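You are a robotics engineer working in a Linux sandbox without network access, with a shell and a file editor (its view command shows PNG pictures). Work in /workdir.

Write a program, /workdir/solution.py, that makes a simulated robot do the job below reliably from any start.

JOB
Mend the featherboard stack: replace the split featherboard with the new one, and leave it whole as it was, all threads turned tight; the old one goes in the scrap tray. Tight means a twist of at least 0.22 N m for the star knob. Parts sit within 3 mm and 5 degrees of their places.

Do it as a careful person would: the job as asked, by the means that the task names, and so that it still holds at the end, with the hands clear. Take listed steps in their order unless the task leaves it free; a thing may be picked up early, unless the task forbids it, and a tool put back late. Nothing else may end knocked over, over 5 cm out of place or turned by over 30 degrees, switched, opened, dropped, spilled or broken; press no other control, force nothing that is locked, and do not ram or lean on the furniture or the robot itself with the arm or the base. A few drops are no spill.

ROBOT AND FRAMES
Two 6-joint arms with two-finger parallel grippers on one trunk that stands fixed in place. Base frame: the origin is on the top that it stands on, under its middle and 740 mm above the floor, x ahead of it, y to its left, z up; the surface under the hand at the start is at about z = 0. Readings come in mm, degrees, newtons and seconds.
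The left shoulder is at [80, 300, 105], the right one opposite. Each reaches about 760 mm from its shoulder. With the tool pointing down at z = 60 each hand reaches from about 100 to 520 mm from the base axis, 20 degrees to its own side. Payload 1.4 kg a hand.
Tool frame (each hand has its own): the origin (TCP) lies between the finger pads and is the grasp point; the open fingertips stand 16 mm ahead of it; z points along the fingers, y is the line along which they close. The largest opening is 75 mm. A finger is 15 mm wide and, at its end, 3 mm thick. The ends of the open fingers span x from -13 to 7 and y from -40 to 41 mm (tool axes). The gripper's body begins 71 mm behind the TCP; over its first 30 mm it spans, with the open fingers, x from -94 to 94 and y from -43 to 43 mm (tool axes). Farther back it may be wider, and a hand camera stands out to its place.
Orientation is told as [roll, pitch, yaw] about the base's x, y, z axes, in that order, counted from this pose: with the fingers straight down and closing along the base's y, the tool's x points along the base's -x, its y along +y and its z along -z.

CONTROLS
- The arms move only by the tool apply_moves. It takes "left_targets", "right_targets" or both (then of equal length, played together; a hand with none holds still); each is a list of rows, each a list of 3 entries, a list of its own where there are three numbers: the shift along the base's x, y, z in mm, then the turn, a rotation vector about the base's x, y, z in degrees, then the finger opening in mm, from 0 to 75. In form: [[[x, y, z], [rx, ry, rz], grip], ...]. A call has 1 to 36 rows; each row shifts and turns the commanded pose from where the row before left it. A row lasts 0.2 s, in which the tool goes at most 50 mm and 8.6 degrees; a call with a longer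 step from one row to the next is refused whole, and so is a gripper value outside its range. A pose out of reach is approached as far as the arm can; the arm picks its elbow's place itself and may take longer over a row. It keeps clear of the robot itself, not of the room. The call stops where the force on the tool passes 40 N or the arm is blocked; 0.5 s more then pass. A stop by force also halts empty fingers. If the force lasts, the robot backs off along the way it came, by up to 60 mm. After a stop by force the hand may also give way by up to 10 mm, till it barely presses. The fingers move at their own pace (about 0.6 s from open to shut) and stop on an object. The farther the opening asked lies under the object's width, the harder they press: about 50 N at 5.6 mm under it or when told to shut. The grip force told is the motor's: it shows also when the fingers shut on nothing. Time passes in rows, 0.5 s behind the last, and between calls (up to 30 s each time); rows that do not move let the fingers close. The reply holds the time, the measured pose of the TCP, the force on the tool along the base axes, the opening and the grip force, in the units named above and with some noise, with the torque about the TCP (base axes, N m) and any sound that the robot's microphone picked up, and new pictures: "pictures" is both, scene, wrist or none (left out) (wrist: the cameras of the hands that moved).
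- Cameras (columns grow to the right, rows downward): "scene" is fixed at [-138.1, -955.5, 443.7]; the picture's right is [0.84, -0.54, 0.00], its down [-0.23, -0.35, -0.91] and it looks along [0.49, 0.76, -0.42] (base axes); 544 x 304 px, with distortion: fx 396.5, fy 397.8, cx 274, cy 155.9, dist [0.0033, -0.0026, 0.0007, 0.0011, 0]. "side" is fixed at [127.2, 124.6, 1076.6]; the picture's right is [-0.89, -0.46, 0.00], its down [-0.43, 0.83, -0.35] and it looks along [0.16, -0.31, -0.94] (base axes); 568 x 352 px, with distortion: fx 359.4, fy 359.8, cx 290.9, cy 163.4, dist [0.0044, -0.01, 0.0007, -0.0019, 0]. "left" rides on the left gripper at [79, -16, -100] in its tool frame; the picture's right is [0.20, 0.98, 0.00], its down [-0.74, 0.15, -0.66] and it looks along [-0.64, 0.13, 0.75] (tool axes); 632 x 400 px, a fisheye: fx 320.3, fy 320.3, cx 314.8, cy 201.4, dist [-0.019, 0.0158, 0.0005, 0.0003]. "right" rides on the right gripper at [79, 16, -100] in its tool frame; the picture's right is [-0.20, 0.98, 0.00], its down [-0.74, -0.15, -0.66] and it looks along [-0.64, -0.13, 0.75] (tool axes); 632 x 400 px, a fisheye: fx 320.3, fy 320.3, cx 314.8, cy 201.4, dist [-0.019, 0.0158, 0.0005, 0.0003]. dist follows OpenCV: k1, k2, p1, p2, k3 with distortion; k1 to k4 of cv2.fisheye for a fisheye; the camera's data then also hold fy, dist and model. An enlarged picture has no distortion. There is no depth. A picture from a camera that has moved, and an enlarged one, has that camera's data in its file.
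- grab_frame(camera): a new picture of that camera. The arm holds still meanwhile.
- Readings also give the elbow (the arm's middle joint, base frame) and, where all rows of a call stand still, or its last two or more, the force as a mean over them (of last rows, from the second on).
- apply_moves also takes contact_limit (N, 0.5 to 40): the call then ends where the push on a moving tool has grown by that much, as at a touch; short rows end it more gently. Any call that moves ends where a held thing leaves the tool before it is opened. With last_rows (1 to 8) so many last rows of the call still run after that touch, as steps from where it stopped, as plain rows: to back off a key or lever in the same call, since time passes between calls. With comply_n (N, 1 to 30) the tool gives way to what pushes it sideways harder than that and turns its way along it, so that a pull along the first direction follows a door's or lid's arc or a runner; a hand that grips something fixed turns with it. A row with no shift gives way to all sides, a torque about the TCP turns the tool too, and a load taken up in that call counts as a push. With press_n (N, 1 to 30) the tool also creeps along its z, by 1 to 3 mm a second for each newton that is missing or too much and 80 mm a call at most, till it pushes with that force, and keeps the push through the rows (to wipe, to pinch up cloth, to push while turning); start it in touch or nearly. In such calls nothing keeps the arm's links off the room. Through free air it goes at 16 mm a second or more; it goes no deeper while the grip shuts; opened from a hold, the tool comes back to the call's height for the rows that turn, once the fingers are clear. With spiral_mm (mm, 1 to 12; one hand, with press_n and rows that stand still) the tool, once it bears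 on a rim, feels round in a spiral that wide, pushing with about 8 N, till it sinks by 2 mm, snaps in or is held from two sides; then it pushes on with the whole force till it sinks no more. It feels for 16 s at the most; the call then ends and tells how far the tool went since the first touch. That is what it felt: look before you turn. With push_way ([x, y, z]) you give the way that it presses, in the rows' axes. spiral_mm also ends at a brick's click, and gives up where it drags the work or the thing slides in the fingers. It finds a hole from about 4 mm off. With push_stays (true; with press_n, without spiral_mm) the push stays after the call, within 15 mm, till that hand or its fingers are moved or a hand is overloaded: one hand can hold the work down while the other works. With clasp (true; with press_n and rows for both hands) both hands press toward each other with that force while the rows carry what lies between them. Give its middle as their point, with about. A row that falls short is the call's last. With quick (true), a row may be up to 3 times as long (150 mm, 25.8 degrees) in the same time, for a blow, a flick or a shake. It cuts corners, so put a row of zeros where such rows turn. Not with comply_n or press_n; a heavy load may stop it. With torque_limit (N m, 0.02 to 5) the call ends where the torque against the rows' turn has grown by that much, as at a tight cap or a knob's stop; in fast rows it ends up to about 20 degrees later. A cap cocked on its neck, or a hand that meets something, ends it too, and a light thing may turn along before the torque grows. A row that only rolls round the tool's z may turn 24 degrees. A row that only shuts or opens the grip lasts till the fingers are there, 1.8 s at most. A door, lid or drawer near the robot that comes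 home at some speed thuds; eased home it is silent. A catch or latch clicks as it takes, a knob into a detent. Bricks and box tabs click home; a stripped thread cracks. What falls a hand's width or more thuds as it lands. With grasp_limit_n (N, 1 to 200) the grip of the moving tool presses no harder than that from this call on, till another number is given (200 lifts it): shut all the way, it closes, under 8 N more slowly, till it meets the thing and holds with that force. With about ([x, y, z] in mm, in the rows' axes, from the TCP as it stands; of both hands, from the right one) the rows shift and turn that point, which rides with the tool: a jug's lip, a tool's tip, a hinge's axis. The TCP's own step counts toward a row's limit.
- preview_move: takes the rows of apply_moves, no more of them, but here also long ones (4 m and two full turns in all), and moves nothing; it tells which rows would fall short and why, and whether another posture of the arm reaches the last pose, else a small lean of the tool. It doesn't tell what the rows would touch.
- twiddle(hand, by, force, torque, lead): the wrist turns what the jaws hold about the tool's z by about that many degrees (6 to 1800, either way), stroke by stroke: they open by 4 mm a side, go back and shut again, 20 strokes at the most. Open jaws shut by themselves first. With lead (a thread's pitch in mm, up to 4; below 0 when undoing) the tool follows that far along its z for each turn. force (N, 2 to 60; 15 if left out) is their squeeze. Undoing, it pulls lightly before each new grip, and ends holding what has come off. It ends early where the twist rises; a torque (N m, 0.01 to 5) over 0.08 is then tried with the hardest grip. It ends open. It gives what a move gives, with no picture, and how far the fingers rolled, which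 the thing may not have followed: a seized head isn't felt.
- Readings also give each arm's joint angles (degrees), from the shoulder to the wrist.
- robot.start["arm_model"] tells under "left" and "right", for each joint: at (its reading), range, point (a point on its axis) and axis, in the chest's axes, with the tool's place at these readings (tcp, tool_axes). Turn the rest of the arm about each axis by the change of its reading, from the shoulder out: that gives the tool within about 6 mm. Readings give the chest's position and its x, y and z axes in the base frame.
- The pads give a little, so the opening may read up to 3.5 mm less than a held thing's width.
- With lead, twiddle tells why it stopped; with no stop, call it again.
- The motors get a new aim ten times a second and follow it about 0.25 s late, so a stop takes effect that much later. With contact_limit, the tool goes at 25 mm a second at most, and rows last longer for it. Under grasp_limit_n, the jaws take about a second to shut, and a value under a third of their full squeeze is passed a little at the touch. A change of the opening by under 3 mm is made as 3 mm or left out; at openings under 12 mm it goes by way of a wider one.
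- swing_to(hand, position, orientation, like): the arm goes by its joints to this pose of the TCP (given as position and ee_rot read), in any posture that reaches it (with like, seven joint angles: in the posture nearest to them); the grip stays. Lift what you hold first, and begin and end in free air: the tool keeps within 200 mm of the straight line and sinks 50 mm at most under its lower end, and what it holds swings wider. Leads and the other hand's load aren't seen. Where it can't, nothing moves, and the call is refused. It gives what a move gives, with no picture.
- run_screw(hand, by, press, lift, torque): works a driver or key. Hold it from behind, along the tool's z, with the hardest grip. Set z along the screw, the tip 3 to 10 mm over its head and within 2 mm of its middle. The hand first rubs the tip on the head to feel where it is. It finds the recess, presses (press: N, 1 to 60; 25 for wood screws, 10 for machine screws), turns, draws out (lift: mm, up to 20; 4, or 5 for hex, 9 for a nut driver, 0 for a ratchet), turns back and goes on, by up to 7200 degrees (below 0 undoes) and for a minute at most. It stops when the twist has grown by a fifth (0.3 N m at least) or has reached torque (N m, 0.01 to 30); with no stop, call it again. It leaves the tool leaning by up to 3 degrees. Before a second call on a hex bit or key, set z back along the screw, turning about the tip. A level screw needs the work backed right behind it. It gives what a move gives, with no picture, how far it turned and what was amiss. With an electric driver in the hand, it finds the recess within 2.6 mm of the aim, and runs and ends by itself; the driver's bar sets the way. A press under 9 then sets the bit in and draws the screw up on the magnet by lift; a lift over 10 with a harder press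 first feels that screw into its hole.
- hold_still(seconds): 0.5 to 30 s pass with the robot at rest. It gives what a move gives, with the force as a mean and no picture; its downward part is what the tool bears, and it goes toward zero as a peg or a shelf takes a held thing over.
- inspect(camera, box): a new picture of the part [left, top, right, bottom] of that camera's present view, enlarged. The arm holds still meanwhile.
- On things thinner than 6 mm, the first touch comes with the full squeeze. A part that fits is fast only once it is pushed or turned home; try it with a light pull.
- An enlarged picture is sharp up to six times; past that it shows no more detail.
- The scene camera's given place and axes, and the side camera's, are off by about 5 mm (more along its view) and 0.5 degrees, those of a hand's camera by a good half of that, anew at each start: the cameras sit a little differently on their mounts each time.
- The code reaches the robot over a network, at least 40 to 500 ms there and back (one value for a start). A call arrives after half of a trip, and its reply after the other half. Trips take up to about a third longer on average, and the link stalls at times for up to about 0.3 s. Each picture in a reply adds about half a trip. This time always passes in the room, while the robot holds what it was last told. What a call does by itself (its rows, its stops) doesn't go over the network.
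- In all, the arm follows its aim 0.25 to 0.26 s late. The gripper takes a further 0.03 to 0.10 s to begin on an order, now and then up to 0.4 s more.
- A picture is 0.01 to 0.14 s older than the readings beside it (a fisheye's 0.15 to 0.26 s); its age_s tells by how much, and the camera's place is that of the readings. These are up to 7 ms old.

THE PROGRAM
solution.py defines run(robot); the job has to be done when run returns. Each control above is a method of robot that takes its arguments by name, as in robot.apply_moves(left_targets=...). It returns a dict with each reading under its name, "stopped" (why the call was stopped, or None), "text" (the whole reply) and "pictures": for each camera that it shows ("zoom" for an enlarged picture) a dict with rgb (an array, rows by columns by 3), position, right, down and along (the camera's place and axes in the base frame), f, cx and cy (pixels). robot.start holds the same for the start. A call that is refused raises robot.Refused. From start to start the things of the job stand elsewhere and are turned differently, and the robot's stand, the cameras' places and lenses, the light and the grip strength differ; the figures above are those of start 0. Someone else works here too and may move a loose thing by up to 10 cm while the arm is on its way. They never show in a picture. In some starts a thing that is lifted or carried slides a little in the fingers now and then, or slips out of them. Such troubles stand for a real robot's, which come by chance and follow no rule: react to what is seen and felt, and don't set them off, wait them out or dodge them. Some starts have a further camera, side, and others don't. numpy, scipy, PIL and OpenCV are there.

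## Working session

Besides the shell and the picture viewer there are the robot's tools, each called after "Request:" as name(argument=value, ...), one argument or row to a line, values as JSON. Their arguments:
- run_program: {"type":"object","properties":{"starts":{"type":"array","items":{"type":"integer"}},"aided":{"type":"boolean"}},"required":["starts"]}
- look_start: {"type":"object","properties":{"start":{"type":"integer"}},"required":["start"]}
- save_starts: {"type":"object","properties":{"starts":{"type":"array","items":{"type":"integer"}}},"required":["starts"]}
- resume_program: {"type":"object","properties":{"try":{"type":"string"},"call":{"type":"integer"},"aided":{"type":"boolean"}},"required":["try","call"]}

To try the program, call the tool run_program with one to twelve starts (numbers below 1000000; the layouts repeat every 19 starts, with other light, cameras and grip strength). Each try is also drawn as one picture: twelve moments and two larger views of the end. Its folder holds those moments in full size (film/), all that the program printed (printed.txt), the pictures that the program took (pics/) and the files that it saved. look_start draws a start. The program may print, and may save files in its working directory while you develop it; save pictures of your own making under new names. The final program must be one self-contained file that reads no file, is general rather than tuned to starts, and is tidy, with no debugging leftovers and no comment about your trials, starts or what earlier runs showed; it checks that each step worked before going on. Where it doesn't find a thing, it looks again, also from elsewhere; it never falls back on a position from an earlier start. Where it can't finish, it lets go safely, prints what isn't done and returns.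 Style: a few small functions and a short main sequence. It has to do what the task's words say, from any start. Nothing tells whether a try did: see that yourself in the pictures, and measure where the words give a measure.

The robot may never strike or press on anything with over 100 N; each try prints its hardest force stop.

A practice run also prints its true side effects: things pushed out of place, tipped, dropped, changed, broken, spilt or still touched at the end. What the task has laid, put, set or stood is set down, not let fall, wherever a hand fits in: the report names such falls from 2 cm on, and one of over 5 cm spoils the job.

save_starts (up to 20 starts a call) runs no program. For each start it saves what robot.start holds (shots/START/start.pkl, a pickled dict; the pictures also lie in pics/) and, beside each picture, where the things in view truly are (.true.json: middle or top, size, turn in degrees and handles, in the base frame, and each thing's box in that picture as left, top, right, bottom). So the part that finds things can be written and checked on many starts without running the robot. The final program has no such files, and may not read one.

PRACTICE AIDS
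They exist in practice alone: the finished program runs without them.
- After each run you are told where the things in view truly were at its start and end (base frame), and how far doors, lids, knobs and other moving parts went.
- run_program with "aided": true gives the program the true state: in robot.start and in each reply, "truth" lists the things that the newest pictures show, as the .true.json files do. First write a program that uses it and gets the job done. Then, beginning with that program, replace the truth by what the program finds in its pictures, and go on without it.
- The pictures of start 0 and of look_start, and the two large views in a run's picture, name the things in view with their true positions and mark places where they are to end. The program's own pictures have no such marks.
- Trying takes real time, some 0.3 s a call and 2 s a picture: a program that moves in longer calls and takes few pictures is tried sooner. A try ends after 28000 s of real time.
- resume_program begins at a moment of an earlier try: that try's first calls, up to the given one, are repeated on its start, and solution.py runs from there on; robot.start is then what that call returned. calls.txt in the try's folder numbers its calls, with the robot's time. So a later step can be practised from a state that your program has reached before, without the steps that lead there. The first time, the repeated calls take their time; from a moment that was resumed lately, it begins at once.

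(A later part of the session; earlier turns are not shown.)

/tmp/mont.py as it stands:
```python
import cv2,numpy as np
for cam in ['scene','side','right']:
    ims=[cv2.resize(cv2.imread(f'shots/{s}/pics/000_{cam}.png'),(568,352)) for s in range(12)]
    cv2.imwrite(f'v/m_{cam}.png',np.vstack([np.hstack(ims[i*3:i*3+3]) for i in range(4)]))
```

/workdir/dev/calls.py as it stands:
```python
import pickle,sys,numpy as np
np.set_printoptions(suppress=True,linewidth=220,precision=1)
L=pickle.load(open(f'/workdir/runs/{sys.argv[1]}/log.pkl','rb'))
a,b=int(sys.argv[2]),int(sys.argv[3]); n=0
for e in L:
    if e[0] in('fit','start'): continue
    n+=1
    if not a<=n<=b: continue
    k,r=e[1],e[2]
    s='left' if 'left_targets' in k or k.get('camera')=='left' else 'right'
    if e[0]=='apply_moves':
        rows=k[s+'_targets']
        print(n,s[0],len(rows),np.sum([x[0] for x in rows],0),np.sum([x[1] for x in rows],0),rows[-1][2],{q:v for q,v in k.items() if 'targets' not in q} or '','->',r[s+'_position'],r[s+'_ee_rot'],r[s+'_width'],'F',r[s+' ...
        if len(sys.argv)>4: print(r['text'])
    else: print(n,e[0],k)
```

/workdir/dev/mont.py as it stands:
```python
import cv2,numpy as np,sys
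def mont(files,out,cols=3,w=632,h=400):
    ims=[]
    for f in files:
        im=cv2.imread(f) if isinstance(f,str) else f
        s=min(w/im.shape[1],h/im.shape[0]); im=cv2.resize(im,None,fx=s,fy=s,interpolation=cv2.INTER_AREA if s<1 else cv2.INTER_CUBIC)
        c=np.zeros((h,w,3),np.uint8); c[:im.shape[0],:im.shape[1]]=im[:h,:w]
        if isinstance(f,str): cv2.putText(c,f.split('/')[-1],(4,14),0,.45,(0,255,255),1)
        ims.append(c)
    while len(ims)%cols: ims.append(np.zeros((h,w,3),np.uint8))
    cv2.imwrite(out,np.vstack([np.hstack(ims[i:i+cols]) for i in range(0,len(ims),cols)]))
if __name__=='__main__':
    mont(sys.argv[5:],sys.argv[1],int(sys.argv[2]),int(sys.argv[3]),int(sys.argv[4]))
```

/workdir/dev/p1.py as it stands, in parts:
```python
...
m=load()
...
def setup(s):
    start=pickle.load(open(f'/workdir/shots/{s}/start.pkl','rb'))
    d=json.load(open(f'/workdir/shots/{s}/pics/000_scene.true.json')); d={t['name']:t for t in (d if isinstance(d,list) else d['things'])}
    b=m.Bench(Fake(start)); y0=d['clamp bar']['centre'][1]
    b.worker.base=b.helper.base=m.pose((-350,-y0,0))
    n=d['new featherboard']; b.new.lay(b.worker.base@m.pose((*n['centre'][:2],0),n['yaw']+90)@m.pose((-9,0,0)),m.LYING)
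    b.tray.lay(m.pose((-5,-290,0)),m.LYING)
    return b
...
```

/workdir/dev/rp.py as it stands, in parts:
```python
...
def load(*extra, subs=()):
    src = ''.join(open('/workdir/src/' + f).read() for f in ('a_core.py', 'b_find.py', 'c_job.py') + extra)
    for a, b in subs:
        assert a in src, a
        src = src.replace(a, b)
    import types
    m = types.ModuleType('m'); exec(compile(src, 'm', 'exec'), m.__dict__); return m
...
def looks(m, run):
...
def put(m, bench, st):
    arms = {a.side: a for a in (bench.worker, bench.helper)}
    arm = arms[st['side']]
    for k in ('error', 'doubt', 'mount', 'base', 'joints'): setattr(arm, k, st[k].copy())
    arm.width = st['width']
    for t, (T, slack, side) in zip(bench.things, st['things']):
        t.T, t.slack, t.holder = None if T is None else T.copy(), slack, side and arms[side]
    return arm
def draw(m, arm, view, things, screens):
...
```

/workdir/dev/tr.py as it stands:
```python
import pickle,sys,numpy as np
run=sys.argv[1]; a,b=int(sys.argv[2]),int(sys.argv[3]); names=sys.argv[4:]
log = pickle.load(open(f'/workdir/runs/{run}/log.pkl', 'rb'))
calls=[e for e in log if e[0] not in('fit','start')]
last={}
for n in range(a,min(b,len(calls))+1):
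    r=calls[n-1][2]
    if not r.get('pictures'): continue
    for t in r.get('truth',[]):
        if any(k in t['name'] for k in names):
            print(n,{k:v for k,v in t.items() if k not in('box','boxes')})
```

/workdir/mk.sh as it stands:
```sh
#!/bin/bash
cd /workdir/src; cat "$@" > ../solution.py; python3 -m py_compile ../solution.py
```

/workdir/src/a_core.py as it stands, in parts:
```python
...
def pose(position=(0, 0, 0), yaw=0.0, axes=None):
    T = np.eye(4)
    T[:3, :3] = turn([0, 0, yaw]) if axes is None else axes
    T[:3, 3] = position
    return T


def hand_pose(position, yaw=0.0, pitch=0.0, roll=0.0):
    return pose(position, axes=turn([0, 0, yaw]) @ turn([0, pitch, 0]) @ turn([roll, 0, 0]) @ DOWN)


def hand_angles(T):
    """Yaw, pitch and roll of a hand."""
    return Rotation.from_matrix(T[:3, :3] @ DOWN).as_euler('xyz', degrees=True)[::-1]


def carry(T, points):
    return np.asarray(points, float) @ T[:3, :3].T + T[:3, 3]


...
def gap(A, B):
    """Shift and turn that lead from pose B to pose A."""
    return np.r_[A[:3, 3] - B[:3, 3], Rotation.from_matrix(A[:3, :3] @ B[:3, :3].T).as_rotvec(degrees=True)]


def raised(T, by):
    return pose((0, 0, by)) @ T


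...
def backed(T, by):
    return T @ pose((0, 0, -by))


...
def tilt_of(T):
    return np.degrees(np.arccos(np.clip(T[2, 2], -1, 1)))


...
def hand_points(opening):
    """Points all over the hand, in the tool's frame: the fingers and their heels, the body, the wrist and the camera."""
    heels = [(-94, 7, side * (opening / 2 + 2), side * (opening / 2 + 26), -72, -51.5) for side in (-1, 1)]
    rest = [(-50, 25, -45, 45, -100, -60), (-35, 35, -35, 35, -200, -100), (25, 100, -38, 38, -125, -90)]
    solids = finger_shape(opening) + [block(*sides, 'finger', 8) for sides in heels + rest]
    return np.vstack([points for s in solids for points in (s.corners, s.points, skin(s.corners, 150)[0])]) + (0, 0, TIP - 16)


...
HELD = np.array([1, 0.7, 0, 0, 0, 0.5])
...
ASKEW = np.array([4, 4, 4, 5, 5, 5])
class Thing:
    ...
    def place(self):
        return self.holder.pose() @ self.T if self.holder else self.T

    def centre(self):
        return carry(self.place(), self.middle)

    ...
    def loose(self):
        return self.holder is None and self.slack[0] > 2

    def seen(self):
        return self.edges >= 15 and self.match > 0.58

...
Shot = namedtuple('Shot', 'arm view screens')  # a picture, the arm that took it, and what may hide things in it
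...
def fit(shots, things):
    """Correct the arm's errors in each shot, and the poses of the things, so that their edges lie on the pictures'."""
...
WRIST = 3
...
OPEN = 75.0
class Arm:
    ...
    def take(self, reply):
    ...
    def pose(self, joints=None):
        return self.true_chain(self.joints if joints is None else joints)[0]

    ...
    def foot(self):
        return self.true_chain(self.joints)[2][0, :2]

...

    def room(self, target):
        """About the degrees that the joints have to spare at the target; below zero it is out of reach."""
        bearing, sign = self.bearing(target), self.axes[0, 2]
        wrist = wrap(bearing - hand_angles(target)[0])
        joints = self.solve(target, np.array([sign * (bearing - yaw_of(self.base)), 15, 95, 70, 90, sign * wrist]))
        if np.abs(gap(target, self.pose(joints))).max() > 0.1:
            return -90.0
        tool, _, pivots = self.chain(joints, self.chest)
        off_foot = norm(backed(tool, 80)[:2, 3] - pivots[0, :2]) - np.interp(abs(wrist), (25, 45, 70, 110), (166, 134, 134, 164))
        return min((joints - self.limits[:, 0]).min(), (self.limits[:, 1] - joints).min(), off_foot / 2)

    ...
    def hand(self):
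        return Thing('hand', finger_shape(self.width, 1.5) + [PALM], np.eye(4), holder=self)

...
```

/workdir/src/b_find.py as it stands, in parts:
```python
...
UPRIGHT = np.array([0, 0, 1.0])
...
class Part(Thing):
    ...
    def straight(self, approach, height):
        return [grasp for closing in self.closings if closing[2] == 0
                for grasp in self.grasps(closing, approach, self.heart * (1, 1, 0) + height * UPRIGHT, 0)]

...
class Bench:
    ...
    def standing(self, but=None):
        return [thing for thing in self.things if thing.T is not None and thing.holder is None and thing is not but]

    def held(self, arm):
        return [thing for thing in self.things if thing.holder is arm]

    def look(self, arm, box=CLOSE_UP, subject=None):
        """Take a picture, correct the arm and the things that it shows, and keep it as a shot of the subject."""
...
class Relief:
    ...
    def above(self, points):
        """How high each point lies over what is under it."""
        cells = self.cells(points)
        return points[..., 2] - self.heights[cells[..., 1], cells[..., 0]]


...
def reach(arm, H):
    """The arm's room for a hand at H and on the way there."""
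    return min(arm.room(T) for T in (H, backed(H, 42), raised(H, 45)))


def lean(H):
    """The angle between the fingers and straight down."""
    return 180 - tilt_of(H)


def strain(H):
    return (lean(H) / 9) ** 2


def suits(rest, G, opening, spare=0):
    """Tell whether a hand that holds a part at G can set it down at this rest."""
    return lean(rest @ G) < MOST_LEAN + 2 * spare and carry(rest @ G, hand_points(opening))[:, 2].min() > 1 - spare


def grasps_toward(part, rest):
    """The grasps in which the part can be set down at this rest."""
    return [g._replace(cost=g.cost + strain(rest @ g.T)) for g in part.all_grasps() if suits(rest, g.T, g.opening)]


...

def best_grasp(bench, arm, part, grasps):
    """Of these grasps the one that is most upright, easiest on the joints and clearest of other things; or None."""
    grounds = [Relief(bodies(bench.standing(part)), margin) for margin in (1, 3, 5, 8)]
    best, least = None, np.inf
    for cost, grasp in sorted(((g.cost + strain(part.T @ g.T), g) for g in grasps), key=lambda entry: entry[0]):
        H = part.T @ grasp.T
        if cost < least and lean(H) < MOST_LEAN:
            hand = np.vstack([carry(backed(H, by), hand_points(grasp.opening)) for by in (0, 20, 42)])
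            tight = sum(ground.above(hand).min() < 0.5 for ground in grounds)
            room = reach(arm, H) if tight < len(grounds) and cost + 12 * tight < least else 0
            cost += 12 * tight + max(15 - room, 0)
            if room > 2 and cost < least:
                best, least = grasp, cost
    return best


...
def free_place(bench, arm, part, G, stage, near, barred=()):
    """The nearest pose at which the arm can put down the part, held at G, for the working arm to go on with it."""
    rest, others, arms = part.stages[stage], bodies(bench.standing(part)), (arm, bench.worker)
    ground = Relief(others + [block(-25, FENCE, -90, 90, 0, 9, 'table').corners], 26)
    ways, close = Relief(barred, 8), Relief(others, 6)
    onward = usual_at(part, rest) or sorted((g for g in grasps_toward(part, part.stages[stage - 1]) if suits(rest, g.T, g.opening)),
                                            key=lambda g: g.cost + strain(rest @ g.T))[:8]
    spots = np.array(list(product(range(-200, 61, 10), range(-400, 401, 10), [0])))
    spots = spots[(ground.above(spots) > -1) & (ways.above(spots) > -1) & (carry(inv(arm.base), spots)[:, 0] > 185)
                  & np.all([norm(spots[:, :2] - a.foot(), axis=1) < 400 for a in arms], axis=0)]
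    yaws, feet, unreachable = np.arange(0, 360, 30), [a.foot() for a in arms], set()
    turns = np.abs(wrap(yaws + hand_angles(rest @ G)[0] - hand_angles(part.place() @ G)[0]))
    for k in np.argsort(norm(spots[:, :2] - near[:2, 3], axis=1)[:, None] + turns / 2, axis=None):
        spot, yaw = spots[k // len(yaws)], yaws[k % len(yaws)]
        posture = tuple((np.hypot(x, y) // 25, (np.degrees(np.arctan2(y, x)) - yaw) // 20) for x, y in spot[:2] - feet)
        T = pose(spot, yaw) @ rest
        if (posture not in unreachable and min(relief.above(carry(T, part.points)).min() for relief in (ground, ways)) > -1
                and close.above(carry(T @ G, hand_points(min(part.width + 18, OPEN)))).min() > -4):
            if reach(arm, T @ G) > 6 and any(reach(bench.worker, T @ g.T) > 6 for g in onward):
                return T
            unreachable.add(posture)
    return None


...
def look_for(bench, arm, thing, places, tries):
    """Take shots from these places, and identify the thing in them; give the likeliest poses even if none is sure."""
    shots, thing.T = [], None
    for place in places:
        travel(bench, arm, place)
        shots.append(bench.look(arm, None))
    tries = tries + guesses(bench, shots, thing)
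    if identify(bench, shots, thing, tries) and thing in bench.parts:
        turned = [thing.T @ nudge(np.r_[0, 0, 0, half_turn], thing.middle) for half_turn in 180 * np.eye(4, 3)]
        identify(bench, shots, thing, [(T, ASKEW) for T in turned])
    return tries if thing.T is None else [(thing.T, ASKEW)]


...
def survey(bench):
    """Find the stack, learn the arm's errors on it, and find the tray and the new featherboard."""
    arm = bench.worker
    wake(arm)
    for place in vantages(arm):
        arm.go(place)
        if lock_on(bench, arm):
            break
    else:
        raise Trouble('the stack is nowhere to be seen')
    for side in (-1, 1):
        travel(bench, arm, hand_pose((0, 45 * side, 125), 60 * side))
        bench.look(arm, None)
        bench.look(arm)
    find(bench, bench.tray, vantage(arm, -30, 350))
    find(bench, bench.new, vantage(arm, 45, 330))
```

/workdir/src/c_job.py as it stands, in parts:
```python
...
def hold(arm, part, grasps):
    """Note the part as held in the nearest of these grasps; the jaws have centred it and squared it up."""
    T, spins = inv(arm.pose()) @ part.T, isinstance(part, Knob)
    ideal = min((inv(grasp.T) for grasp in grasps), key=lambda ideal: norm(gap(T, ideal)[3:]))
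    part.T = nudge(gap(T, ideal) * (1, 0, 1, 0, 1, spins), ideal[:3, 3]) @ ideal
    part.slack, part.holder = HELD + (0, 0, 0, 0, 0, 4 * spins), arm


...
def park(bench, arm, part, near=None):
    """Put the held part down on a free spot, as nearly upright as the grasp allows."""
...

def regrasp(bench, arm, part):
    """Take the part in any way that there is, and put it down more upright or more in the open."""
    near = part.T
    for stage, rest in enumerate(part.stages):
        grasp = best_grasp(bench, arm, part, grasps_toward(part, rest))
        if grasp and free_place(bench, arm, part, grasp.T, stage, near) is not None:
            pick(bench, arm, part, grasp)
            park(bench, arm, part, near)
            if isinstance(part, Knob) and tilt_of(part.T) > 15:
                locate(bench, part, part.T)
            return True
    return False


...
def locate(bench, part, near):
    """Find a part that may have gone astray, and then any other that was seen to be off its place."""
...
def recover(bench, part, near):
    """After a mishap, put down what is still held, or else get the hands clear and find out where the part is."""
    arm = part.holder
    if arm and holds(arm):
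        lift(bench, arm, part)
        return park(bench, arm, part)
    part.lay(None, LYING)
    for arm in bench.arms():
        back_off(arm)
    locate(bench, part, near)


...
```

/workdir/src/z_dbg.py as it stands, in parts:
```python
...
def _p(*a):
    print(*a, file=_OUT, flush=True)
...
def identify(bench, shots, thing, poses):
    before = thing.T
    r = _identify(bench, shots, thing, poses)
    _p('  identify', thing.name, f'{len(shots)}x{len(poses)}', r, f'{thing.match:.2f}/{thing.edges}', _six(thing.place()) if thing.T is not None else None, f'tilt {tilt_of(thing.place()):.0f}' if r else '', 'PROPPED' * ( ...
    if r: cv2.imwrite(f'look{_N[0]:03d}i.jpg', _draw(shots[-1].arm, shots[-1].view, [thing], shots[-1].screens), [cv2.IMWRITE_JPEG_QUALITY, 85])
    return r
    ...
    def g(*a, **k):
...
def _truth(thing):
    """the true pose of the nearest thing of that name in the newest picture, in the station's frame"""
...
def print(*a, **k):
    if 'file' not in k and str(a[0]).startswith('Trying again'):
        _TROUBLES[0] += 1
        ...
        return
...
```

View /workdir/v/a.png

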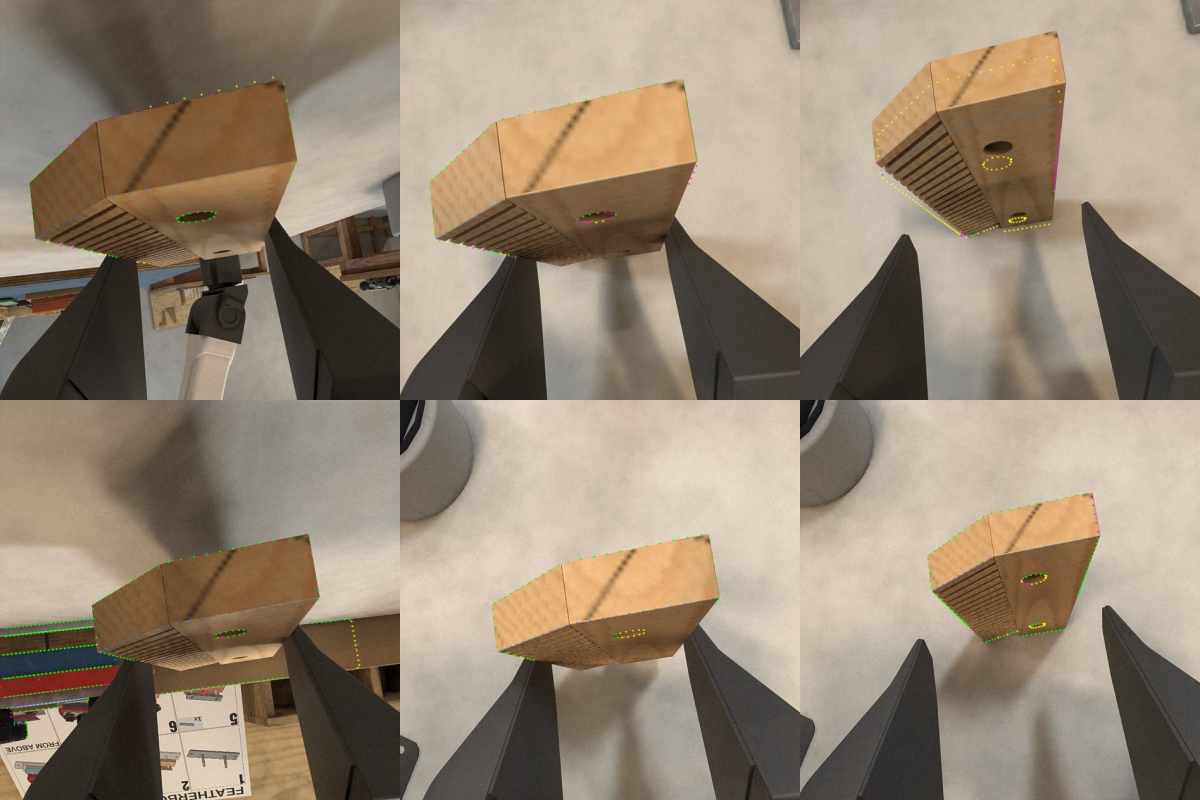

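```bash
cd /workdir; cat > dev/ed.py <<'EOF'
"""tiny editing helpers"""
class F:
    def __init__(s,n): s.p='/workdir/src/'+n; s.t=open(s.p).read()
    def __enter__(s): return s
    def __exit__(s,e,*a):
        if e is None: open(s.p,'w').write(s.t)
    def rep(s,a,b):
        assert s.t.count(a)==1,(s.t.count(a),a); s.t=s.t.replace(a,b)
    def between(s,a,b,new):
        i=s.t.index(a); j=s.t.index(b,i); s.t=s.t[:i]+new+s.t[j:]
EOF
python3 - <<'EOF'
import sys; sys.path.insert(0,'dev'); from ed import F
with F('b_find.py') as f:
    f.rep('''for half_turn in 180 * np.eye(4, 3)]
        identify(bench, shots, thing, [(T, ASKEW) for T in turned])''','''for half_turn in 180 * np.eye(3)]
        identify(bench, shots, thing, [(thing.T, thing.slack)] + [(T, ASKEW) for T in turned])''')
    f.rep('''def best_grasp(''','''def headroom(ground, H, opening):
    """How far over the ground the hand stays on its way to H and back."""
    return min(ground.above(carry(backed(H, by), hand_points(opening))).min() for by in (0, 20, 42))


def best_grasp(''')
    f.rep('''            hand = np.vstack([carry(backed(H, by), hand_points(grasp.opening)) for by in (0, 20, 42)])
            tight = sum(ground.above(hand).min() < 0.5 for ground in grounds)
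''','''            tight = sum(headroom(ground, H, grasp.opening) < 0.5 for ground in grounds)
''')
    f.rep('''                and close.above(carry(T @ G, hand_points(min(part.width + 18, OPEN)))).min() > -4):
            if reach(arm, T @ G) > 6 and any(reach(bench.worker, T @ g.T) > 6 for g in onward):
                return T
            unreachable.add(posture)''','''                and headroom(close, T @ G, min(part.width + 18, OPEN)) > -4):
            clear = [g for g in onward if headroom(close, T @ g.T, g.opening) > 0.5]
            if clear and reach(arm, T @ G) > 6 and any(reach(bench.worker, T @ g.T) > 6 for g in clear):
                return T
            unreachable.update([posture] if clear else [])''')
with F('c_job.py') as f:
    f.rep('''    part.slack, part.holder = HELD + (0, 0, 0, 0, 0, 4 * spins), arm''','''    slanting = abs(ideal[2, 2]) < 0.99
    part.slack, part.holder = HELD + (slanting, 0, 2 * slanting, 0, slanting, 4 * spins), arm''')
    f.rep('''    bench.look(arm)
    if not part.seen():
        locate(bench, part, part.T)
''','''    bench.look(arm)
    if part.missed:
        locate(bench, part, part.T)
''')
    f.rep('''            park(bench, arm, part, near)
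            if isinstance(part, Knob) and tilt_of(part.T) > 15:
                locate(bench, part, part.T)
''','''            park_and_check(bench, arm, part, near)
''')
    f.rep("        return park(bench, arm, part)\n","        return park_and_check(bench, arm, part, part.home)\n")
    f.rep('''def regrasp(''','''def park_and_check(bench, arm, part, near):
    """Park a part that may topple, and see from two sides how it lies, unless it stands too tall to be looked down on."""
    park(bench, arm, part, near)
    if part.centre()[2] < 40 and arm is bench.worker:
        locate(bench, part, part.T)


def regrasp(''')
EOF
cat > src/x14.py <<'EOF'


def mend(bench):
    survey(bench)
    arm, part = bench.worker, bench.new
    usual = part.usual
    for k in range(2):
        part.stages = part.stages[::-1]
        part.usual = usual if k else part.straight(UPRIGHT, 11.7)
        take(bench, part)
        park(bench, arm, part, part.place())
        _p('END', _truth(part)); print('END', _truth(part))
EOF
./mk.sh a_core.py b_find.py c_job.py z_dbg.py x14.py
```

```text
(no output)
```

Request:
run_program(
  starts=[5,10],
  aided=true,
)

```text
start 5: the program ran to its end; ended at 309 s after 147 calls; force stops 0; side effects: none; picture: runs/030_start5/film.png
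truly, at the start (base frame, mm): new featherboard middle [254.0, -32.0, 7.0], turned -57.0 degrees; spacer block middle [350.0, -250.0, 29.0], turned -90.0 degrees; red featherboard middle [359.0, -250.0, 45.0], turned -90.0 degrees; clamp bar middle [350.0, -250.0, 56.0], turned -90.0 degrees; star knob middle [350.0, -210.0, 73.0], turned -90.0 degrees; star knob middle [350.0, -290.0, 73.0], turned -90.0 degrees; split featherboard middle [359.0, -250.0, 13.0], turned -90.0 degrees; scrap tray top [345.0, -540.0, 4.0], turned -90.0 degrees; scrap tray middle [345.0, -540.0, 16.0], turned -90.0 degrees; leaflet middle [685.0, -232.0, 133.0], turned -86.0 degrees
truly, at the end (base frame, mm): new featherboard middle [248.0, -26.0, 7.0], turned -60.0 degrees; spacer block middle [350.0, -250.0, 29.0], turned -90.0 degrees; red featherboard middle [359.0, -250.0, 45.0], turned -90.0 degrees; clamp bar middle [350.0, -250.0, 56.0], turned -90.0 degrees; star knob middle [350.0, -210.0, 73.0], turned -90.0 degrees; star knob middle [350.0, -290.0, 73.0], turned -90.0 degrees; split featherboard middle [359.0, -250.0, 13.0], turned -90.0 degrees; scrap tray top [345.0, -540.0, 4.0], turned -90.0 degrees; scrap tray middle [345.0, -540.0, 16.0], turned -90.0 degrees; leaflet middle [685.0, -232.0, 133.0], turned -86.0 degrees
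Not done: the new featherboard cannot be taken up.
The split featherboard is not in its place.
The new featherboard is not in its place.
The star knob is not in its place.
The star knob is not in its place.

start 10: the program ran to its end; ended at 271 s after 148 calls; force stops 0; side effects: none; picture: runs/030_start10/film.png
truly, at the start (base frame, mm): new featherboard middle [211.0, -80.0, 7.0], turned -166.0 degrees; spacer block middle [350.0, -200.0, 29.0], turned -90.0 degrees; red featherboard middle [359.0, -200.0, 45.0], turned -90.0 degrees; clamp bar middle [350.0, -200.0, 56.0], turned -90.0 degrees; star knob middle [350.0, -160.0, 73.0], turned -90.0 degrees; star knob middle [350.0, -240.0, 73.0], turned -90.0 degrees; split featherboard middle [359.0, -200.0, 13.0], turned -90.0 degrees; scrap tray top [345.0, -490.0, 4.0], turned -90.0 degrees; scrap tray middle [345.0, -490.0, 16.0], turned -90.0 degrees; leaflet middle [663.0, -190.0, 133.0], turned -81.0 degrees
truly, at the end (base frame, mm): new featherboard middle [211.0, -79.0, 7.0], turned 179.0 degrees; spacer block middle [350.0, -200.0, 29.0], turned -90.0 degrees; red featherboard middle [359.0, -200.0, 45.0], turned -90.0 degrees; clamp bar middle [350.0, -200.0, 56.0], turned -90.0 degrees; star knob middle [350.0, -160.0, 73.0], turned -90.0 degrees; star knob middle [350.0, -240.0, 73.0], turned -90.0 degrees; split featherboard middle [359.0, -200.0, 13.0], turned -90.0 degrees; scrap tray top [345.0, -490.0, 4.0], turned -90.0 degrees; scrap tray middle [345.0, -490.0, 16.0], turned -90.0 degrees; leaflet middle [663.0, -190.0, 133.0], turned -81.0 degrees
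Not done: the new featherboard cannot be taken up.
The split featherboard is not in its place.
The new featherboard is not in its place.
The star knob is not in its place.
The star knob is not in its place.
```

```bash
cd /workdir; python3 dev/lg.py 030_start5 23 70 | cut -c1-150; cat > dev/p2.py <<'EOF'
"""which stage is planned for a part at a rest"""
import sys; sys.path.insert(0,'/workdir/dev')
from p1 import *
b=setup(5); arm=b.worker; part=b.new
part.T=m.pose((-100,200,0),30)@part.rests[2]
for st in (1,):
    gs=m.grasps_toward(part,part.stages[st]); g=m.best_grasp(b,arm,part,gs); print(len(gs),g and (m.lean(part.T@g.T),g.T[:3,3]+m.TIP*g.T[:3,2],g.opening))
    rest=part.stages[st]
    on=sorted((g for g in m.grasps_toward(part, part.stages[st-1]) if m.suits(rest, g.T, g.opening)),key=lambda g: g.cost + m.strain(rest @ g.T))
    print(len(on)); 
    for h in on[:10]: print(round(h.cost),round(m.lean(rest@h.T)),m.hand_angles(rest@h.T),(h.T[:3,3]+m.TIP*h.T[:3,2]),h.opening)
    t=time.time(); print(m.free_place(b,arm,part,g.T,st,part.T),time.time()-t)
    for name,G in (('put',g.T),('on',on[0].T)):
      print(name)
      for r in (180,240,300,360):
        print(r,[round(m.reach(arm,m.pose((*(arm.foot()+(r,0)),0),y)@rest@G)) for y in range(0,360,30)])
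EOF
python3 dev/p2.py
```

```text
< find mid (-95 218 7) tilt 0 TRUE (-96 218 7 yaw 33 tilt 0) c23 L10
> regrasp new (-103 213 0 0 0 33) c23 L10
> pick new (-103 213 0 0 0 33) c23 L10
> park new (-104 212 38 0 0 33) c35 L14
< set_down mid (-102 224 7) tilt 0 TRUE (-100 226 7 yaw 30 tilt 0) c42 L16
< find mid (-99 225 7) tilt 0 TRUE (-100 226 7 yaw 30 tilt 0) c48 L19
> regrasp new (-107 221 0 0 0 30) c48 L19
> pick new (-107 221 0 0 0 30) c48 L19
> park new (-108 220 40 0 0 30) c59 L23
< set_down mid (-102 225 7) tilt 0 TRUE (-101 225 7 yaw 30 tilt 0) c66 L25
608 None
8
43 45 [90. 45.  0.] [ 9. -1.  8.] 75.0
49 45 [90. 45.  0.] [  9. -19.   8.] 75.0
49 45 [90. 45.  0.] [ 9. 17.  8.] 75.0
51 45 [90. 45.  0.] [ 9. -1.  8.] 67
55 45 [90. 45.  0.] [  9. -36.   8.] 75.0
57 45 [90. 45.  0.] [  9. -19.   8.] 67
57 45 [90. 45.  0.] [ 9. 17.  8.] 67
63 45 [90. 45.  0.] [  9. -36.   8.] 67Traceback (most recent call last):
  File "/workdir/dev/p2.py", line 12, in <module>
    t=time.time(); print(m.free_place(b,arm,part,g.T,st,part.T),time.time()-t)
                                                 ^^^
AttributeError: 'NoneType' object has no attribute 'T'
```

```bash
cd /workdir; cat > dev/p2.py <<'EOF'
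import sys; sys.path.insert(0,'/workdir/dev')
from p1 import *
b=setup(5); arm=b.worker; part=b.new
print(arm.limits.T)
for z,pitch in ((21,-45),(75,45),(75,-45)):
    print('z',z,'pitch',pitch,list(range(-120,121,20)))
    for r in (120,180,240,300,360,420):
        print(r,[round(m.reach(arm,m.hand_pose((*(arm.foot()+(r,0)),z),y,pitch))) for y in range(-120,121,20)])
EOF
python3 dev/p2.py
```

```text
[[-148.  -88.    2.  -88.    2. -118.]
 [ 173.  118.  175.   88.  178.  118.]]
z 21 pitch -45 [-120, -100, -80, -60, -40, -20, 0, 20, 40, 60, 80, 100, 120]
120 [-39, -31, -21, -15, -29, -58, -66, -58, -29, -15, -21, -31, -39]
180 [-34, -22, -6, 11, -4, -31, -36, -31, -4, 11, -6, -22, -34]
240 [-30, -15, 4, 30, 23, -2, -6, -2, 22, 30, 4, -15, -30]
300 [-27, -11, 11, 38, 32, 25, 23, 25, 32, 38, 11, -11, -27]
360 [-25, -7, 16, 44, 45, 36, 33, 36, 45, 44, 16, -7, -25]
420 [-90, -12, 16, 44, 54, 49, 45, 49, 54, 44, 16, -12, -90]
z 75 pitch 45 [-120, -100, -80, -60, -40, -20, 0, 20, 40, 60, 80, 100, 120]
120 [-30, -17, -3, -5, -8, -9, -10, -9, -8, -5, -3, -17, -30]
180 [-4, 6, -1, -6, -11, -14, -15, -14, -11, -6, -1, 6, -4]
240 [21, 10, -1, -11, -18, -24, -26, -24, -18, -11, -1, 10, 21]
300 [28, 12, -4, -19, -33, -90, -90, -90, -33, -19, -4, 12, 28]
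360 [20, 11, -11, -90, -90, -90, -90, -90, -90, -90, -11, 11, 20]
420 [15, 7, -90, -90, -90, -90, -90, -90, -90, -90, -90, 7, 15]
z 75 pitch -45 [-120, -100, -80, -60, -40, -20, 0, 20, 40, 60, 80, 100, 120]
120 [-39, -31, -21, -15, -29, -58, -66, -58, -29, -15, -21, -31, -39]
180 [-34, -22, -6, 7, -4, -31, -36, -31, -4, 7, -6, -22, -34]
240 [-30, -15, 4, 21, 24, -2, -6, -2, 24, 21, 4, -15, -30]
300 [-27, -11, 9, 29, 41, 27, 24, 27, 41, 29, 9, -11, -27]
360 [-32, -13, 9, 32, 52, 45, 43, 45, 52, 32, 9, -13, -32]
420 [-90, -28, 5, 32, 53, 57, 54, 57, 53, 32, 5, -28, -90]
```

```bash
cd /workdir; cat > dev/p2.py <<'EOF'
import sys; sys.path.insert(0,'/workdir/dev')
from p1 import *
b=setup(5); arm=b.worker; part=b.new
for z in (45,60,78,110):
    print('z',z)
    for r in (160,200,240,280,320):
        print(r,[[round(arm.room(T)) for T in (H,m.backed(H,42),m.raised(H,45))] for H in [m.hand_pose((*(arm.foot()+(r,0)),z),y,45) for y in (80,90,100,120,140)]])
EOF
python3 dev/p2.py
```

```text
z 45
160 [[17, 7, 6], [10, 9, 9], [2, 10, 2], [-12, -13, -12], [-21, -27, -21]]
200 [[16, 6, 6], [21, 10, 11], [21, 15, 15], [7, 5, 7], [-2, -10, -2]]
240 [[15, 5, 6], [22, 11, 12], [28, 17, 18], [27, 23, 27], [10, 9, 10]]
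280 [[13, 3, 4], [21, 10, 11], [29, 18, 19], [31, 35, 31], [1, 12, 1]]
320 [[10, 0, 2], [19, 8, 10], [29, 18, 20], [25, 33, 25], [-6, 3, -6]]
z 60
160 [[13, 3, 2], [10, 6, 5], [2, 8, 2], [-12, -13, -12], [-21, -27, -21]]
200 [[13, 3, 3], [18, 7, 7], [21, 11, 11], [7, 5, 7], [-2, -10, -2]]
240 [[12, 2, 3], [18, 8, 8], [25, 13, 14], [27, 23, 27], [10, 9, 10]]
280 [[10, 0, 1], [18, 7, 8], [26, 15, 16], [31, 31, 31], [1, 12, 1]]
320 [[7, -3, -1], [16, 6, 7], [26, 15, 17], [25, 33, 25], [-6, 3, -6]]
z 78
160 [[9, -1, -2], [10, 2, 0], [2, 4, 2], [-12, -13, -12], [-21, -27, -21]]
200 [[9, -1, -1], [13, 3, 3], [18, 7, 7], [7, 5, 7], [-2, -10, -2]]
240 [[8, -2, -1], [14, 4, 4], [21, 9, 10], [27, 21, 23], [10, 9, 10]]
280 [[7, -3, -2], [14, 3, 4], [22, 11, 12], [31, 27, 29], [1, 12, 1]]
320 [[4, -7, -5], [13, 2, 4], [22, 11, 13], [25, 31, 25], [-6, 3, -6]]
z 110
160 [[1, -8, -9], [4, -6, -7], [2, -4, -5], [-12, -13, -12], [-21, -27, -21]]
200 [[2, -8, -8], [6, -4, -5], [10, -1, -1], [7, 5, 7], [-2, -10, -2]]
240 [[2, -8, -8], [7, -3, -3], [13, 2, 3], [27, 13, 15], [10, 9, 10]]
280 [[0, -10, -9], [7, -3, -2], [15, 4, 5], [31, 19, 22], [1, 12, 1]]
320 [[-2, -13, -12], [6, -5, -3], [16, 4, 6], [25, 24, 25], [-6, 3, -6]]
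```

```bash
cd /workdir; python3 - <<'EOF'
import sys; sys.path.insert(0,'dev'); from ed import F
with F('a_core.py') as f:
    f.rep('''    def room(self, target):
        """About the degrees that the joints have to spare at the target; below zero it is out of reach."""''',
'''    def room(self, target, leeway=0):
        """About the degrees that the joints have to spare at the target, if the fingers may lean outward by the leeway."""''')
    f.rep('''        return min((joints - self.limits[:, 0]).min(), (self.limits[:, 1] - joints).min(), off_foot / 2)''',
'''        joints[WRIST] -= leeway
        return min((joints - self.limits[:, 0]).min(), (self.limits[:, 1] - joints).min(), off_foot / 2)''')
with F('b_find.py') as f:
    f.rep("return min(arm.room(T) for T in (H, backed(H, 42), raised(H, 45)))","return min(arm.room(H), arm.room(backed(H, 42), 9), arm.room(raised(H, 45), 9))")
EOF
./mk.sh a_core.py b_find.py c_job.py z_dbg.py x14.py
```

```text
(no output)
```

Request:
run_program(
  starts=[5,10],
  aided=true,
)

```text
start 5: the program ran to its end; ended at 93 s after 43 calls; force stops 0; side effects: none; picture: runs/031_start5/film.png
truly, at the start (base frame, mm): new featherboard middle [254.0, -32.0, 7.0], turned -57.0 degrees; spacer block middle [350.0, -250.0, 29.0], turned -90.0 degrees; red featherboard middle [359.0, -250.0, 45.0], turned -90.0 degrees; clamp bar middle [350.0, -250.0, 56.0], turned -90.0 degrees; star knob middle [350.0, -210.0, 73.0], turned -90.0 degrees; star knob middle [350.0, -290.0, 73.0], turned -90.0 degrees; split featherboard middle [359.0, -250.0, 13.0], turned -90.0 degrees; scrap tray top [345.0, -540.0, 4.0], turned -90.0 degrees; scrap tray middle [345.0, -540.0, 16.0], turned -90.0 degrees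; leaflet middle [685.0, -232.0, 133.0], turned -86.0 degrees
truly, at the end (base frame, mm): new featherboard middle [247.0, -28.0, 65.0], turned -121.0 degrees; spacer block middle [350.0, -250.0, 29.0], turned -90.0 degrees; red featherboard middle [359.0, -250.0, 45.0], turned -90.0 degrees; clamp bar middle [350.0, -250.0, 56.0], turned -90.0 degrees; star knob middle [350.0, -210.0, 73.0], turned -90.0 degrees; star knob middle [350.0, -290.0, 73.0], turned -90.0 degrees; split featherboard middle [359.0, -250.0, 13.0], turned -90.0 degrees; scrap tray top [345.0, -540.0, 4.0], turned -90.0 degrees
Not done: the right arm stopped short: out of reach.
The split featherboard is not in its place.
The new featherboard is not in its place.
The star knob is not in its place.
The star knob is not in its place.

start 10: the program ran to its end; ended at 107 s after 57 calls; force stops 0; side effects: none; picture: runs/031_start10/film.png
truly, at the start (base frame, mm): new featherboard middle [211.0, -80.0, 7.0], turned -166.0 degrees; spacer block middle [350.0, -200.0, 29.0], turned -90.0 degrees; red featherboard middle [359.0, -200.0, 45.0], turned -90.0 degrees; clamp bar middle [350.0, -200.0, 56.0], turned -90.0 degrees; star knob middle [350.0, -160.0, 73.0], turned -90.0 degrees; star knob middle [350.0, -240.0, 73.0], turned -90.0 degrees; split featherboard middle [359.0, -200.0, 13.0], turned -90.0 degrees; scrap tray top [345.0, -490.0, 4.0], turned -90.0 degrees; scrap tray middle [345.0, -490.0, 16.0], turned -90.0 degrees; leaflet middle [663.0, -190.0, 133.0], turned -81.0 degrees
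truly, at the end (base frame, mm): new featherboard middle [250.0, -112.0, 7.0], turned -37.0 degrees; spacer block middle [350.0, -200.0, 29.0], turned -90.0 degrees; red featherboard middle [359.0, -200.0, 45.0], turned -90.0 degrees; clamp bar middle [350.0, -200.0, 56.0], turned -90.0 degrees; star knob middle [350.0, -160.0, 73.0], turned -90.0 degrees; star knob middle [350.0, -240.0, 73.0], turned -90.0 degrees; split featherboard middle [359.0, -200.0, 13.0], turned -90.0 degrees; scrap tray top [345.0, -490.0, 4.0], turned -90.0 degrees; scrap tray middle [345.0, -490.0, 16.0], turned -90.0 degrees; leaflet middle [663.0, -190.0, 133.0], turned -81.0 degrees
Not done: the new featherboard slipped out.
The split featherboard is not in its place.
The new featherboard is not in its place.
The star knob is not in its place.
The star knob is not in its place.
```

```bash
cd /workdir; python3 dev/lg.py 031_start5 35 70 l| cut -c1-150;  python3 dev/calls.py 031_start5 40 43 | cut -c1-250; python3 - <<'EOF'
import pickle
log=pickle.load(open('/workdir/runs/031_start5/log.pkl','rb')); calls=[e for e in log if e[0] not in('fit','start')]
for c in calls[40:43]:
    print([l for l in c[2]['text'].split('\n') if 'reach' in l], c[2].get('right_joint angles'))
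EOF
python3 dev/lg.py 031_start10 22 70 l| cut -c1-150;  python3 dev/calls.py 031_start10 44 57 | cut -c1-200
```

```text
  look 15 c35 r (-114 227 82 150 44 0) [*new 0.81/73]
  look 16 c40 r (-131 239 89 150 47 0) [new 0.52/152]
< set_down mid (-101 221 65) tilt 90 TRUE (-103 222 65 yaw -31 tilt 90) c40 L16
> regrasp new (-100 210 65 -90 0 60) c40 L16
> pick new (-100 210 65 -90 0 60) c40 L16
  call 41 right hand out of reach, approached as far as the arm can: row 29 (row 29: joint 3, 4 at its end (1 is at the shoulder); short by 1 mm and 8
! pick: out of reach L16
> clear_hands c41 L16
  call 43 right hand out of reach, approached as far as the arm can: row 7 (row 7: joint 3 at its end (1 is at the shoulder); short by 8 mm and 2 degr
40 inspect {'camera': 'right', 'box': [160, 0, 470, 310]}
41 r 36 [ 22.7 -18.5  72.7] [127.8  -9.5 -37.9] 75.0  -> [235.1, -22.4, 163.6] [-128.0, -67.3, 175.1] 74.1 F [-0.2, 1.1, -1.2] Tz -0.03 89.0 
42 r 2 [0. 0. 0.] [0. 0. 0.] 75.0  -> [235.2, -22.5, 163.5] [-127.9, -67.3, 175.1] 74.1 F [-1.5, -0.6, -0.4] Tz -0.02 90.2 
43 r 36 [  17.6 -198.1  -25.2] [-47.4  31.6 -61.7] 75.0  -> [238.5, -51.3, 178.5] [-114.5, -61.0, 156.5] 74.1 F [0.6, -0.8, 0.7] Tz 0.03 92.5 
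['right hand out of reach, approached as far as the arm can: row 29 (row 29: joint 3, 4 at its end (1 is at the shoulder); short by 1.0 mm and 8.0 degrees)'] [71.3, -11.8, 0.0, 175.2, -88.2, 111.3, -23.7]
[] [71.3, -11.8, 0.0, 175.2, -88.2, 111.3, -23.7]
['right hand out of reach, approached as far as the arm can: row 7 (row 7: joint 3 at its end (1 is at the shoulder); short by 8.0 mm and 2.0 degrees)'] [73.0, -30.2, 0.0, 175.2, -68.2, 117.6, -32.9]
  look 10 c23 r (-169 141 101 58 0 0) [st 0.97/216] [old 0.87/115] [sp 0.98/45] [red 0.97/69] [bar 0.94/50] [knob 0.74/74 (0 0 0 2)]
< find mid (-140 120 7) tilt 0 TRUE (-139 120 7 yaw -76 tilt 0) c23 L10
> regrasp new (-142 128 0 0 0 -76) c23 L10
> pick new (-142 128 0 0 0 -76) c23 L10
  look 11 c25 r (-181 108 47 15 -45 -1) [st 0.84/139] [old 1.00/54] [new 0.98/122 (2 0 0 0)] [sp 1.00/45] [red 1.00/44]
  look 12 c27 r (-166 113 36 15 -45 0) [st 0.80/128] [old 1.00/46] [new 0.97/86] [sp 1.00/38] [red 1.00/25]
  look 13 c30 r (-155 115 24 14 -45 0) [st 0.83/113] [old 1.00/39] [new 0.92/64] [sp 1.00/28]
  look 14 c33 r (-151 112 57 14 -44 0) [st 0.90/100] [old 0.98/45] [sp 1.00/50] [red 1.00/49] [*new 0.98/55]
> park new (-142 123 39 -1 0 -76) c33 L14
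  look 15 c35 r (-127 112 100 -30 44 0) [*new 0.87/55]
  look 16 c40 r (-117 106 115 -31 48 -1) [new 0.56/86]
< set_down mid (-142 121 65) tilt 90 TRUE (-132 126 65 yaw 145 tilt 90) c40 L16
> regrasp new (-143 132 65 -90 0 -120) c40 L16
> pick new (-143 132 65 -90 0 -120) c40 L16
  look 17 c42 r (-175 140 108 150 42 1) [st 0.54/63] [old 0.90/21] [new 0.44/88]
  look 18 c45 r (-169 136 95 150 45 0) [st 0.51/91] [old 1.00/25] [new 0.44/93]
  look 19 c50 r (-158 130 83 150 45 0) [st 0.82/101] [old 1.00/29] [new 0.42/59]
  call 52 apply_moves STOPPED: stopped in row 6 (right hand): the held thing left the tool; the commanded pose is now the measured one L19
! pick: the new slipped out L19
> clear_hands c52 L19
44 r 2 [ 0.5 -0.5  0. ] [-0.1 -0.2 -0. ] 75.0  -> [177.9, -57.0, 93.6] [-1.1, 44.6, 149.9] 74.1 F [-0.2, -0.7, 0.3] Tz 0.01 84.4 
45 inspect {'camera': 'right', 'box': [160, 0, 470, 310]}
46 r 3 [ 10.5  -5.9 -10.2] [-0.  -0.4 -0.1] 75.0  -> [188.4, -63.6, 81.9] [-1.2, 45.2, 149.6] 74.1 F [0.1, 1.0, 0.0] Tz -0.02 85.9 
47 r 2 [0.1 0.3 0.8] [0.1 0.  0. ] 75.0  -> [188.3, -63.6, 82.0] [-1.2, 45.2, 149.7] 74.1 F [-0.1, -0.7, -0.9] Tz -0.04 86.9 
48 r 2 [0.2 0.3 0.8] [ 0.1  0.  -0. ] 75.0  -> [188.3, -63.6, 82.1] [-1.2, 45.2, 149.7] 74.1 F [-0.2, -0.3, -0.4] Tz 0.0 87.9 
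49 r 2 [0.2 0.3 0.7] [ 0.1  0.  -0. ] 75.0  -> [189.3, -63.6, 82.9] [-1.2, 45.2, 149.7] 74.1 F [-0.9, 1.1, -0.6] Tz -0.01 89.0 
50 inspect {'camera': 'right', 'box': [160, 0, 470, 310]}
51 r 4 [ 5.1 -2.6 -4.7] [ 0.2 -0.  -0. ] 0.0  -> [194.2, -64.8, 79.8] [-1.7, 45.0, 149.3] 56.7 F [0.2, 0.2, 0.3] Tz 0.04 91.6 
52 r 8 [ 0.1  0.8 44.5] [ 0.1 -0.   0. ] 0.0  -> [194.1, -63.5, 113.0] [-1.8, 45.1, 149.4] 0.0 F [0.5, -1.6, -1.2] Tz 0.0 93.3 stopped in row 6 (right hand): the held thing left the tool; the commande
53 r 10 [  0.    0.2 -36.1] [-0. -0.  0.] 0.0  -> [194.2, -63.6, 77.6] [-1.9, 45.0, 149.3] 0.0 F [0.1, 0.3, 0.4] Tz -0.01 95.9 
54 r 2 [ 0.1 -0.4  0.7] [ 0.1  0.  -0. ] 30.0  -> [194.3, -63.6, 77.5] [-2.0, 44.9, 149.2] 30.0 F [0.4, 0.1, 0.1] Tz -0.01 97.2 
55 r 5 [-15.5   8.8  17.5] [0.  0.1 0. ] 30.0  -> [180.2, -55.4, 95.8] [-2.2, 45.0, 149.2] 30.0 F [0.6, 0.2, 0.3] Tz 0.01 98.8 
56 r 3 [ 1.5 -0.7 14.5] [ 0.1 -0.2  0.1] 30.0  -> [180.7, -56.6, 107.8] [-1.6, 45.3, 149.5] 30.0 F [-0.7, 0.6, -1.2] Tz 0.02 100.0 
57 r 32 [  84.5 -270.1   26.2] [  36.9    5.  -151.5] 30.0  -> [264.5, -325.8, 134.7] [-1.3, -1.4, -5.6] 30.0 F [0.9, -0.1, -0.4] Tz 0.03 107.2 
```

```bash
cd /workdir; cat > dev/r8.py <<'EOF'
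"""refit looks with extra doubt: r8.py run n.."""
import sys; sys.path.insert(0,'/workdir/dev')
from rp import *
from mont import mont
m=load(); np.set_printoptions(suppress=True,precision=1); ims=[]
run=sys.argv[1]; ns=list(map(int,sys.argv[2:]))
for bench,e,view in looks(m,run):
    if e['n'] in ns:
        for extra in (0.3,2.5):
            arm=put(m,bench,e['pre']); P=arm.pose(); E=arm.error.copy(); D=arm.doubt+np.diag(np.r_[.3,.3,.3,extra,extra,extra/2,.2,.2,.2]**2)
            things=bench.standing()+bench.held(arm); Ts=[t.T for t in things]
            for _ in range(1+(extra>1)): arm.doubt=D; m.fit([m.Shot(arm,view,[arm.hand()])],things)
            print(e['n'],extra,'err',arm.error-E,'hand',m.gap(arm.pose(),P)[:3],[(t.name[:3],round(float(t.match),2),t.centre().round()) if t.loose() else (t.name[:3],round(float(t.match),2)) for t in things if t.edges>40])
        ims.append(draw(m,arm,view,things,[arm.hand()]))
mont(ims,'v/a.png',4,390,390)
EOF
python3 dev/r8.py 031_start10 16 17 18 19 | sed 's/array//g' | cut -c1-200;  python3 dev/r8.py 031_start5 16 | sed 's/array//g'; python3 dev/tr.py 031_start10 35 51 new | cut -c1-150
```

```text
16 0.3 err [ 0.1 -0.2  0.2 -0.3  0.2 -0.2 -0.1 -0.1  0.4] hand [-0.7 -0.6 -0.5] [('new', 0.6, ([-138.,  125.,   65.]))]
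16 2.5 err [ 0.1 -0.3  0.2 -0.6  0.8 -1.8 -0.1  0.   0.3] hand [-0.8 -2.4 -1.9] [('new', 0.86, ([-138.,  123.,   65.]))]
17 0.3 err [ 0.1 -0.1 -0.1 -0.5 -0.5  0.1 -0.2 -0.1  0.2] hand [-1.5  1.5 -1.2] [('sta', 0.54), ('new', 0.45, ([-136.,  122.,   65.]))]
17 2.5 err [-0.3 -0.1  0.6 -1.5 -0.4 -0.4  0.2 -0.2  0.6] hand [ 0.6  0.9 -4.1] [('sta', 0.7), ('new', 0.86, ([-129.,  124.,   65.]))]
18 0.3 err [-0.   0.   0.1 -0.2 -0.2 -0.2  0.1  0.   0.1] hand [ 0.   0.1 -0.9] [('sta', 0.5), ('new', 0.4, ([-138.,  121.,   65.]))]
18 2.5 err [ 0.4  0.5  0.3 -0.5  0.2  0.8 -0.  -0.2 -0.1] hand [-1.5  0.1 -2.9] [('sta', 0.73), ('new', 0.97, ([-133.,  125.,   65.]))]
19 0.3 err [-0.   0.2 -0.1 -0.  -0.1 -0.  -0.   0.  -0.2] hand [-0.2  0.1 -0.9] [('sta', 0.74), ('new', 0.43, ([-140.,  119.,   65.]))]
19 2.5 err [ 0.   0.3  0.3 -0.4  0.1  0.1  0.  -0.1 -0. ] hand [ 0.  -0.2 -2.1] [('sta', 0.74), ('new', 0.9, ([-132.,  125.,   65.]))]
16 0.3 err [ 0.2  0.2 -0.   0.3  0.2 -0.1 -0.2  0.  -0.2] hand [-0.8  0.2 -0.3] [('new', 0.54, ([-100.,  220.,   65.]))]
16 2.5 err [ 0.2  0.5  0.1 -0.2  0.5 -0.3 -0.1 -0.  -0. ] hand [ 0.1  1.  -1.8] [('new', 0.61, ([-100.,  221.,   65.]))]
35 {'name': 'new featherboard', 'centre': [219.0, -83.0, 86.0], 'size': [130.0, 58.0, 14.0], 'yaw': -171.0, 'tilt': 88, 'foot_top_z': [20.0, 152.0]}
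40 {'name': 'new featherboard', 'centre': [218.0, -74.0, 65.0], 'size': [130.0, 58.0, 14.0], 'yaw': 55.0, 'tilt': 90, 'foot_top_z': [0.0, 130.0]}
42 {'name': 'new featherboard', 'centre': [218.0, -74.0, 65.0], 'size': [130.0, 58.0, 14.0], 'yaw': 55.0, 'tilt': 90, 'foot_top_z': [0.0, 130.0]}
45 {'name': 'new featherboard', 'centre': [218.0, -74.0, 65.0], 'size': [130.0, 58.0, 14.0], 'yaw': 55.0, 'tilt': 90, 'foot_top_z': [0.0, 130.0]}
50 {'name': 'new featherboard', 'centre': [218.0, -74.0, 65.0], 'size': [130.0, 58.0, 14.0], 'yaw': 55.0, 'tilt': 90, 'foot_top_z': [0.0, 130.0]}
```

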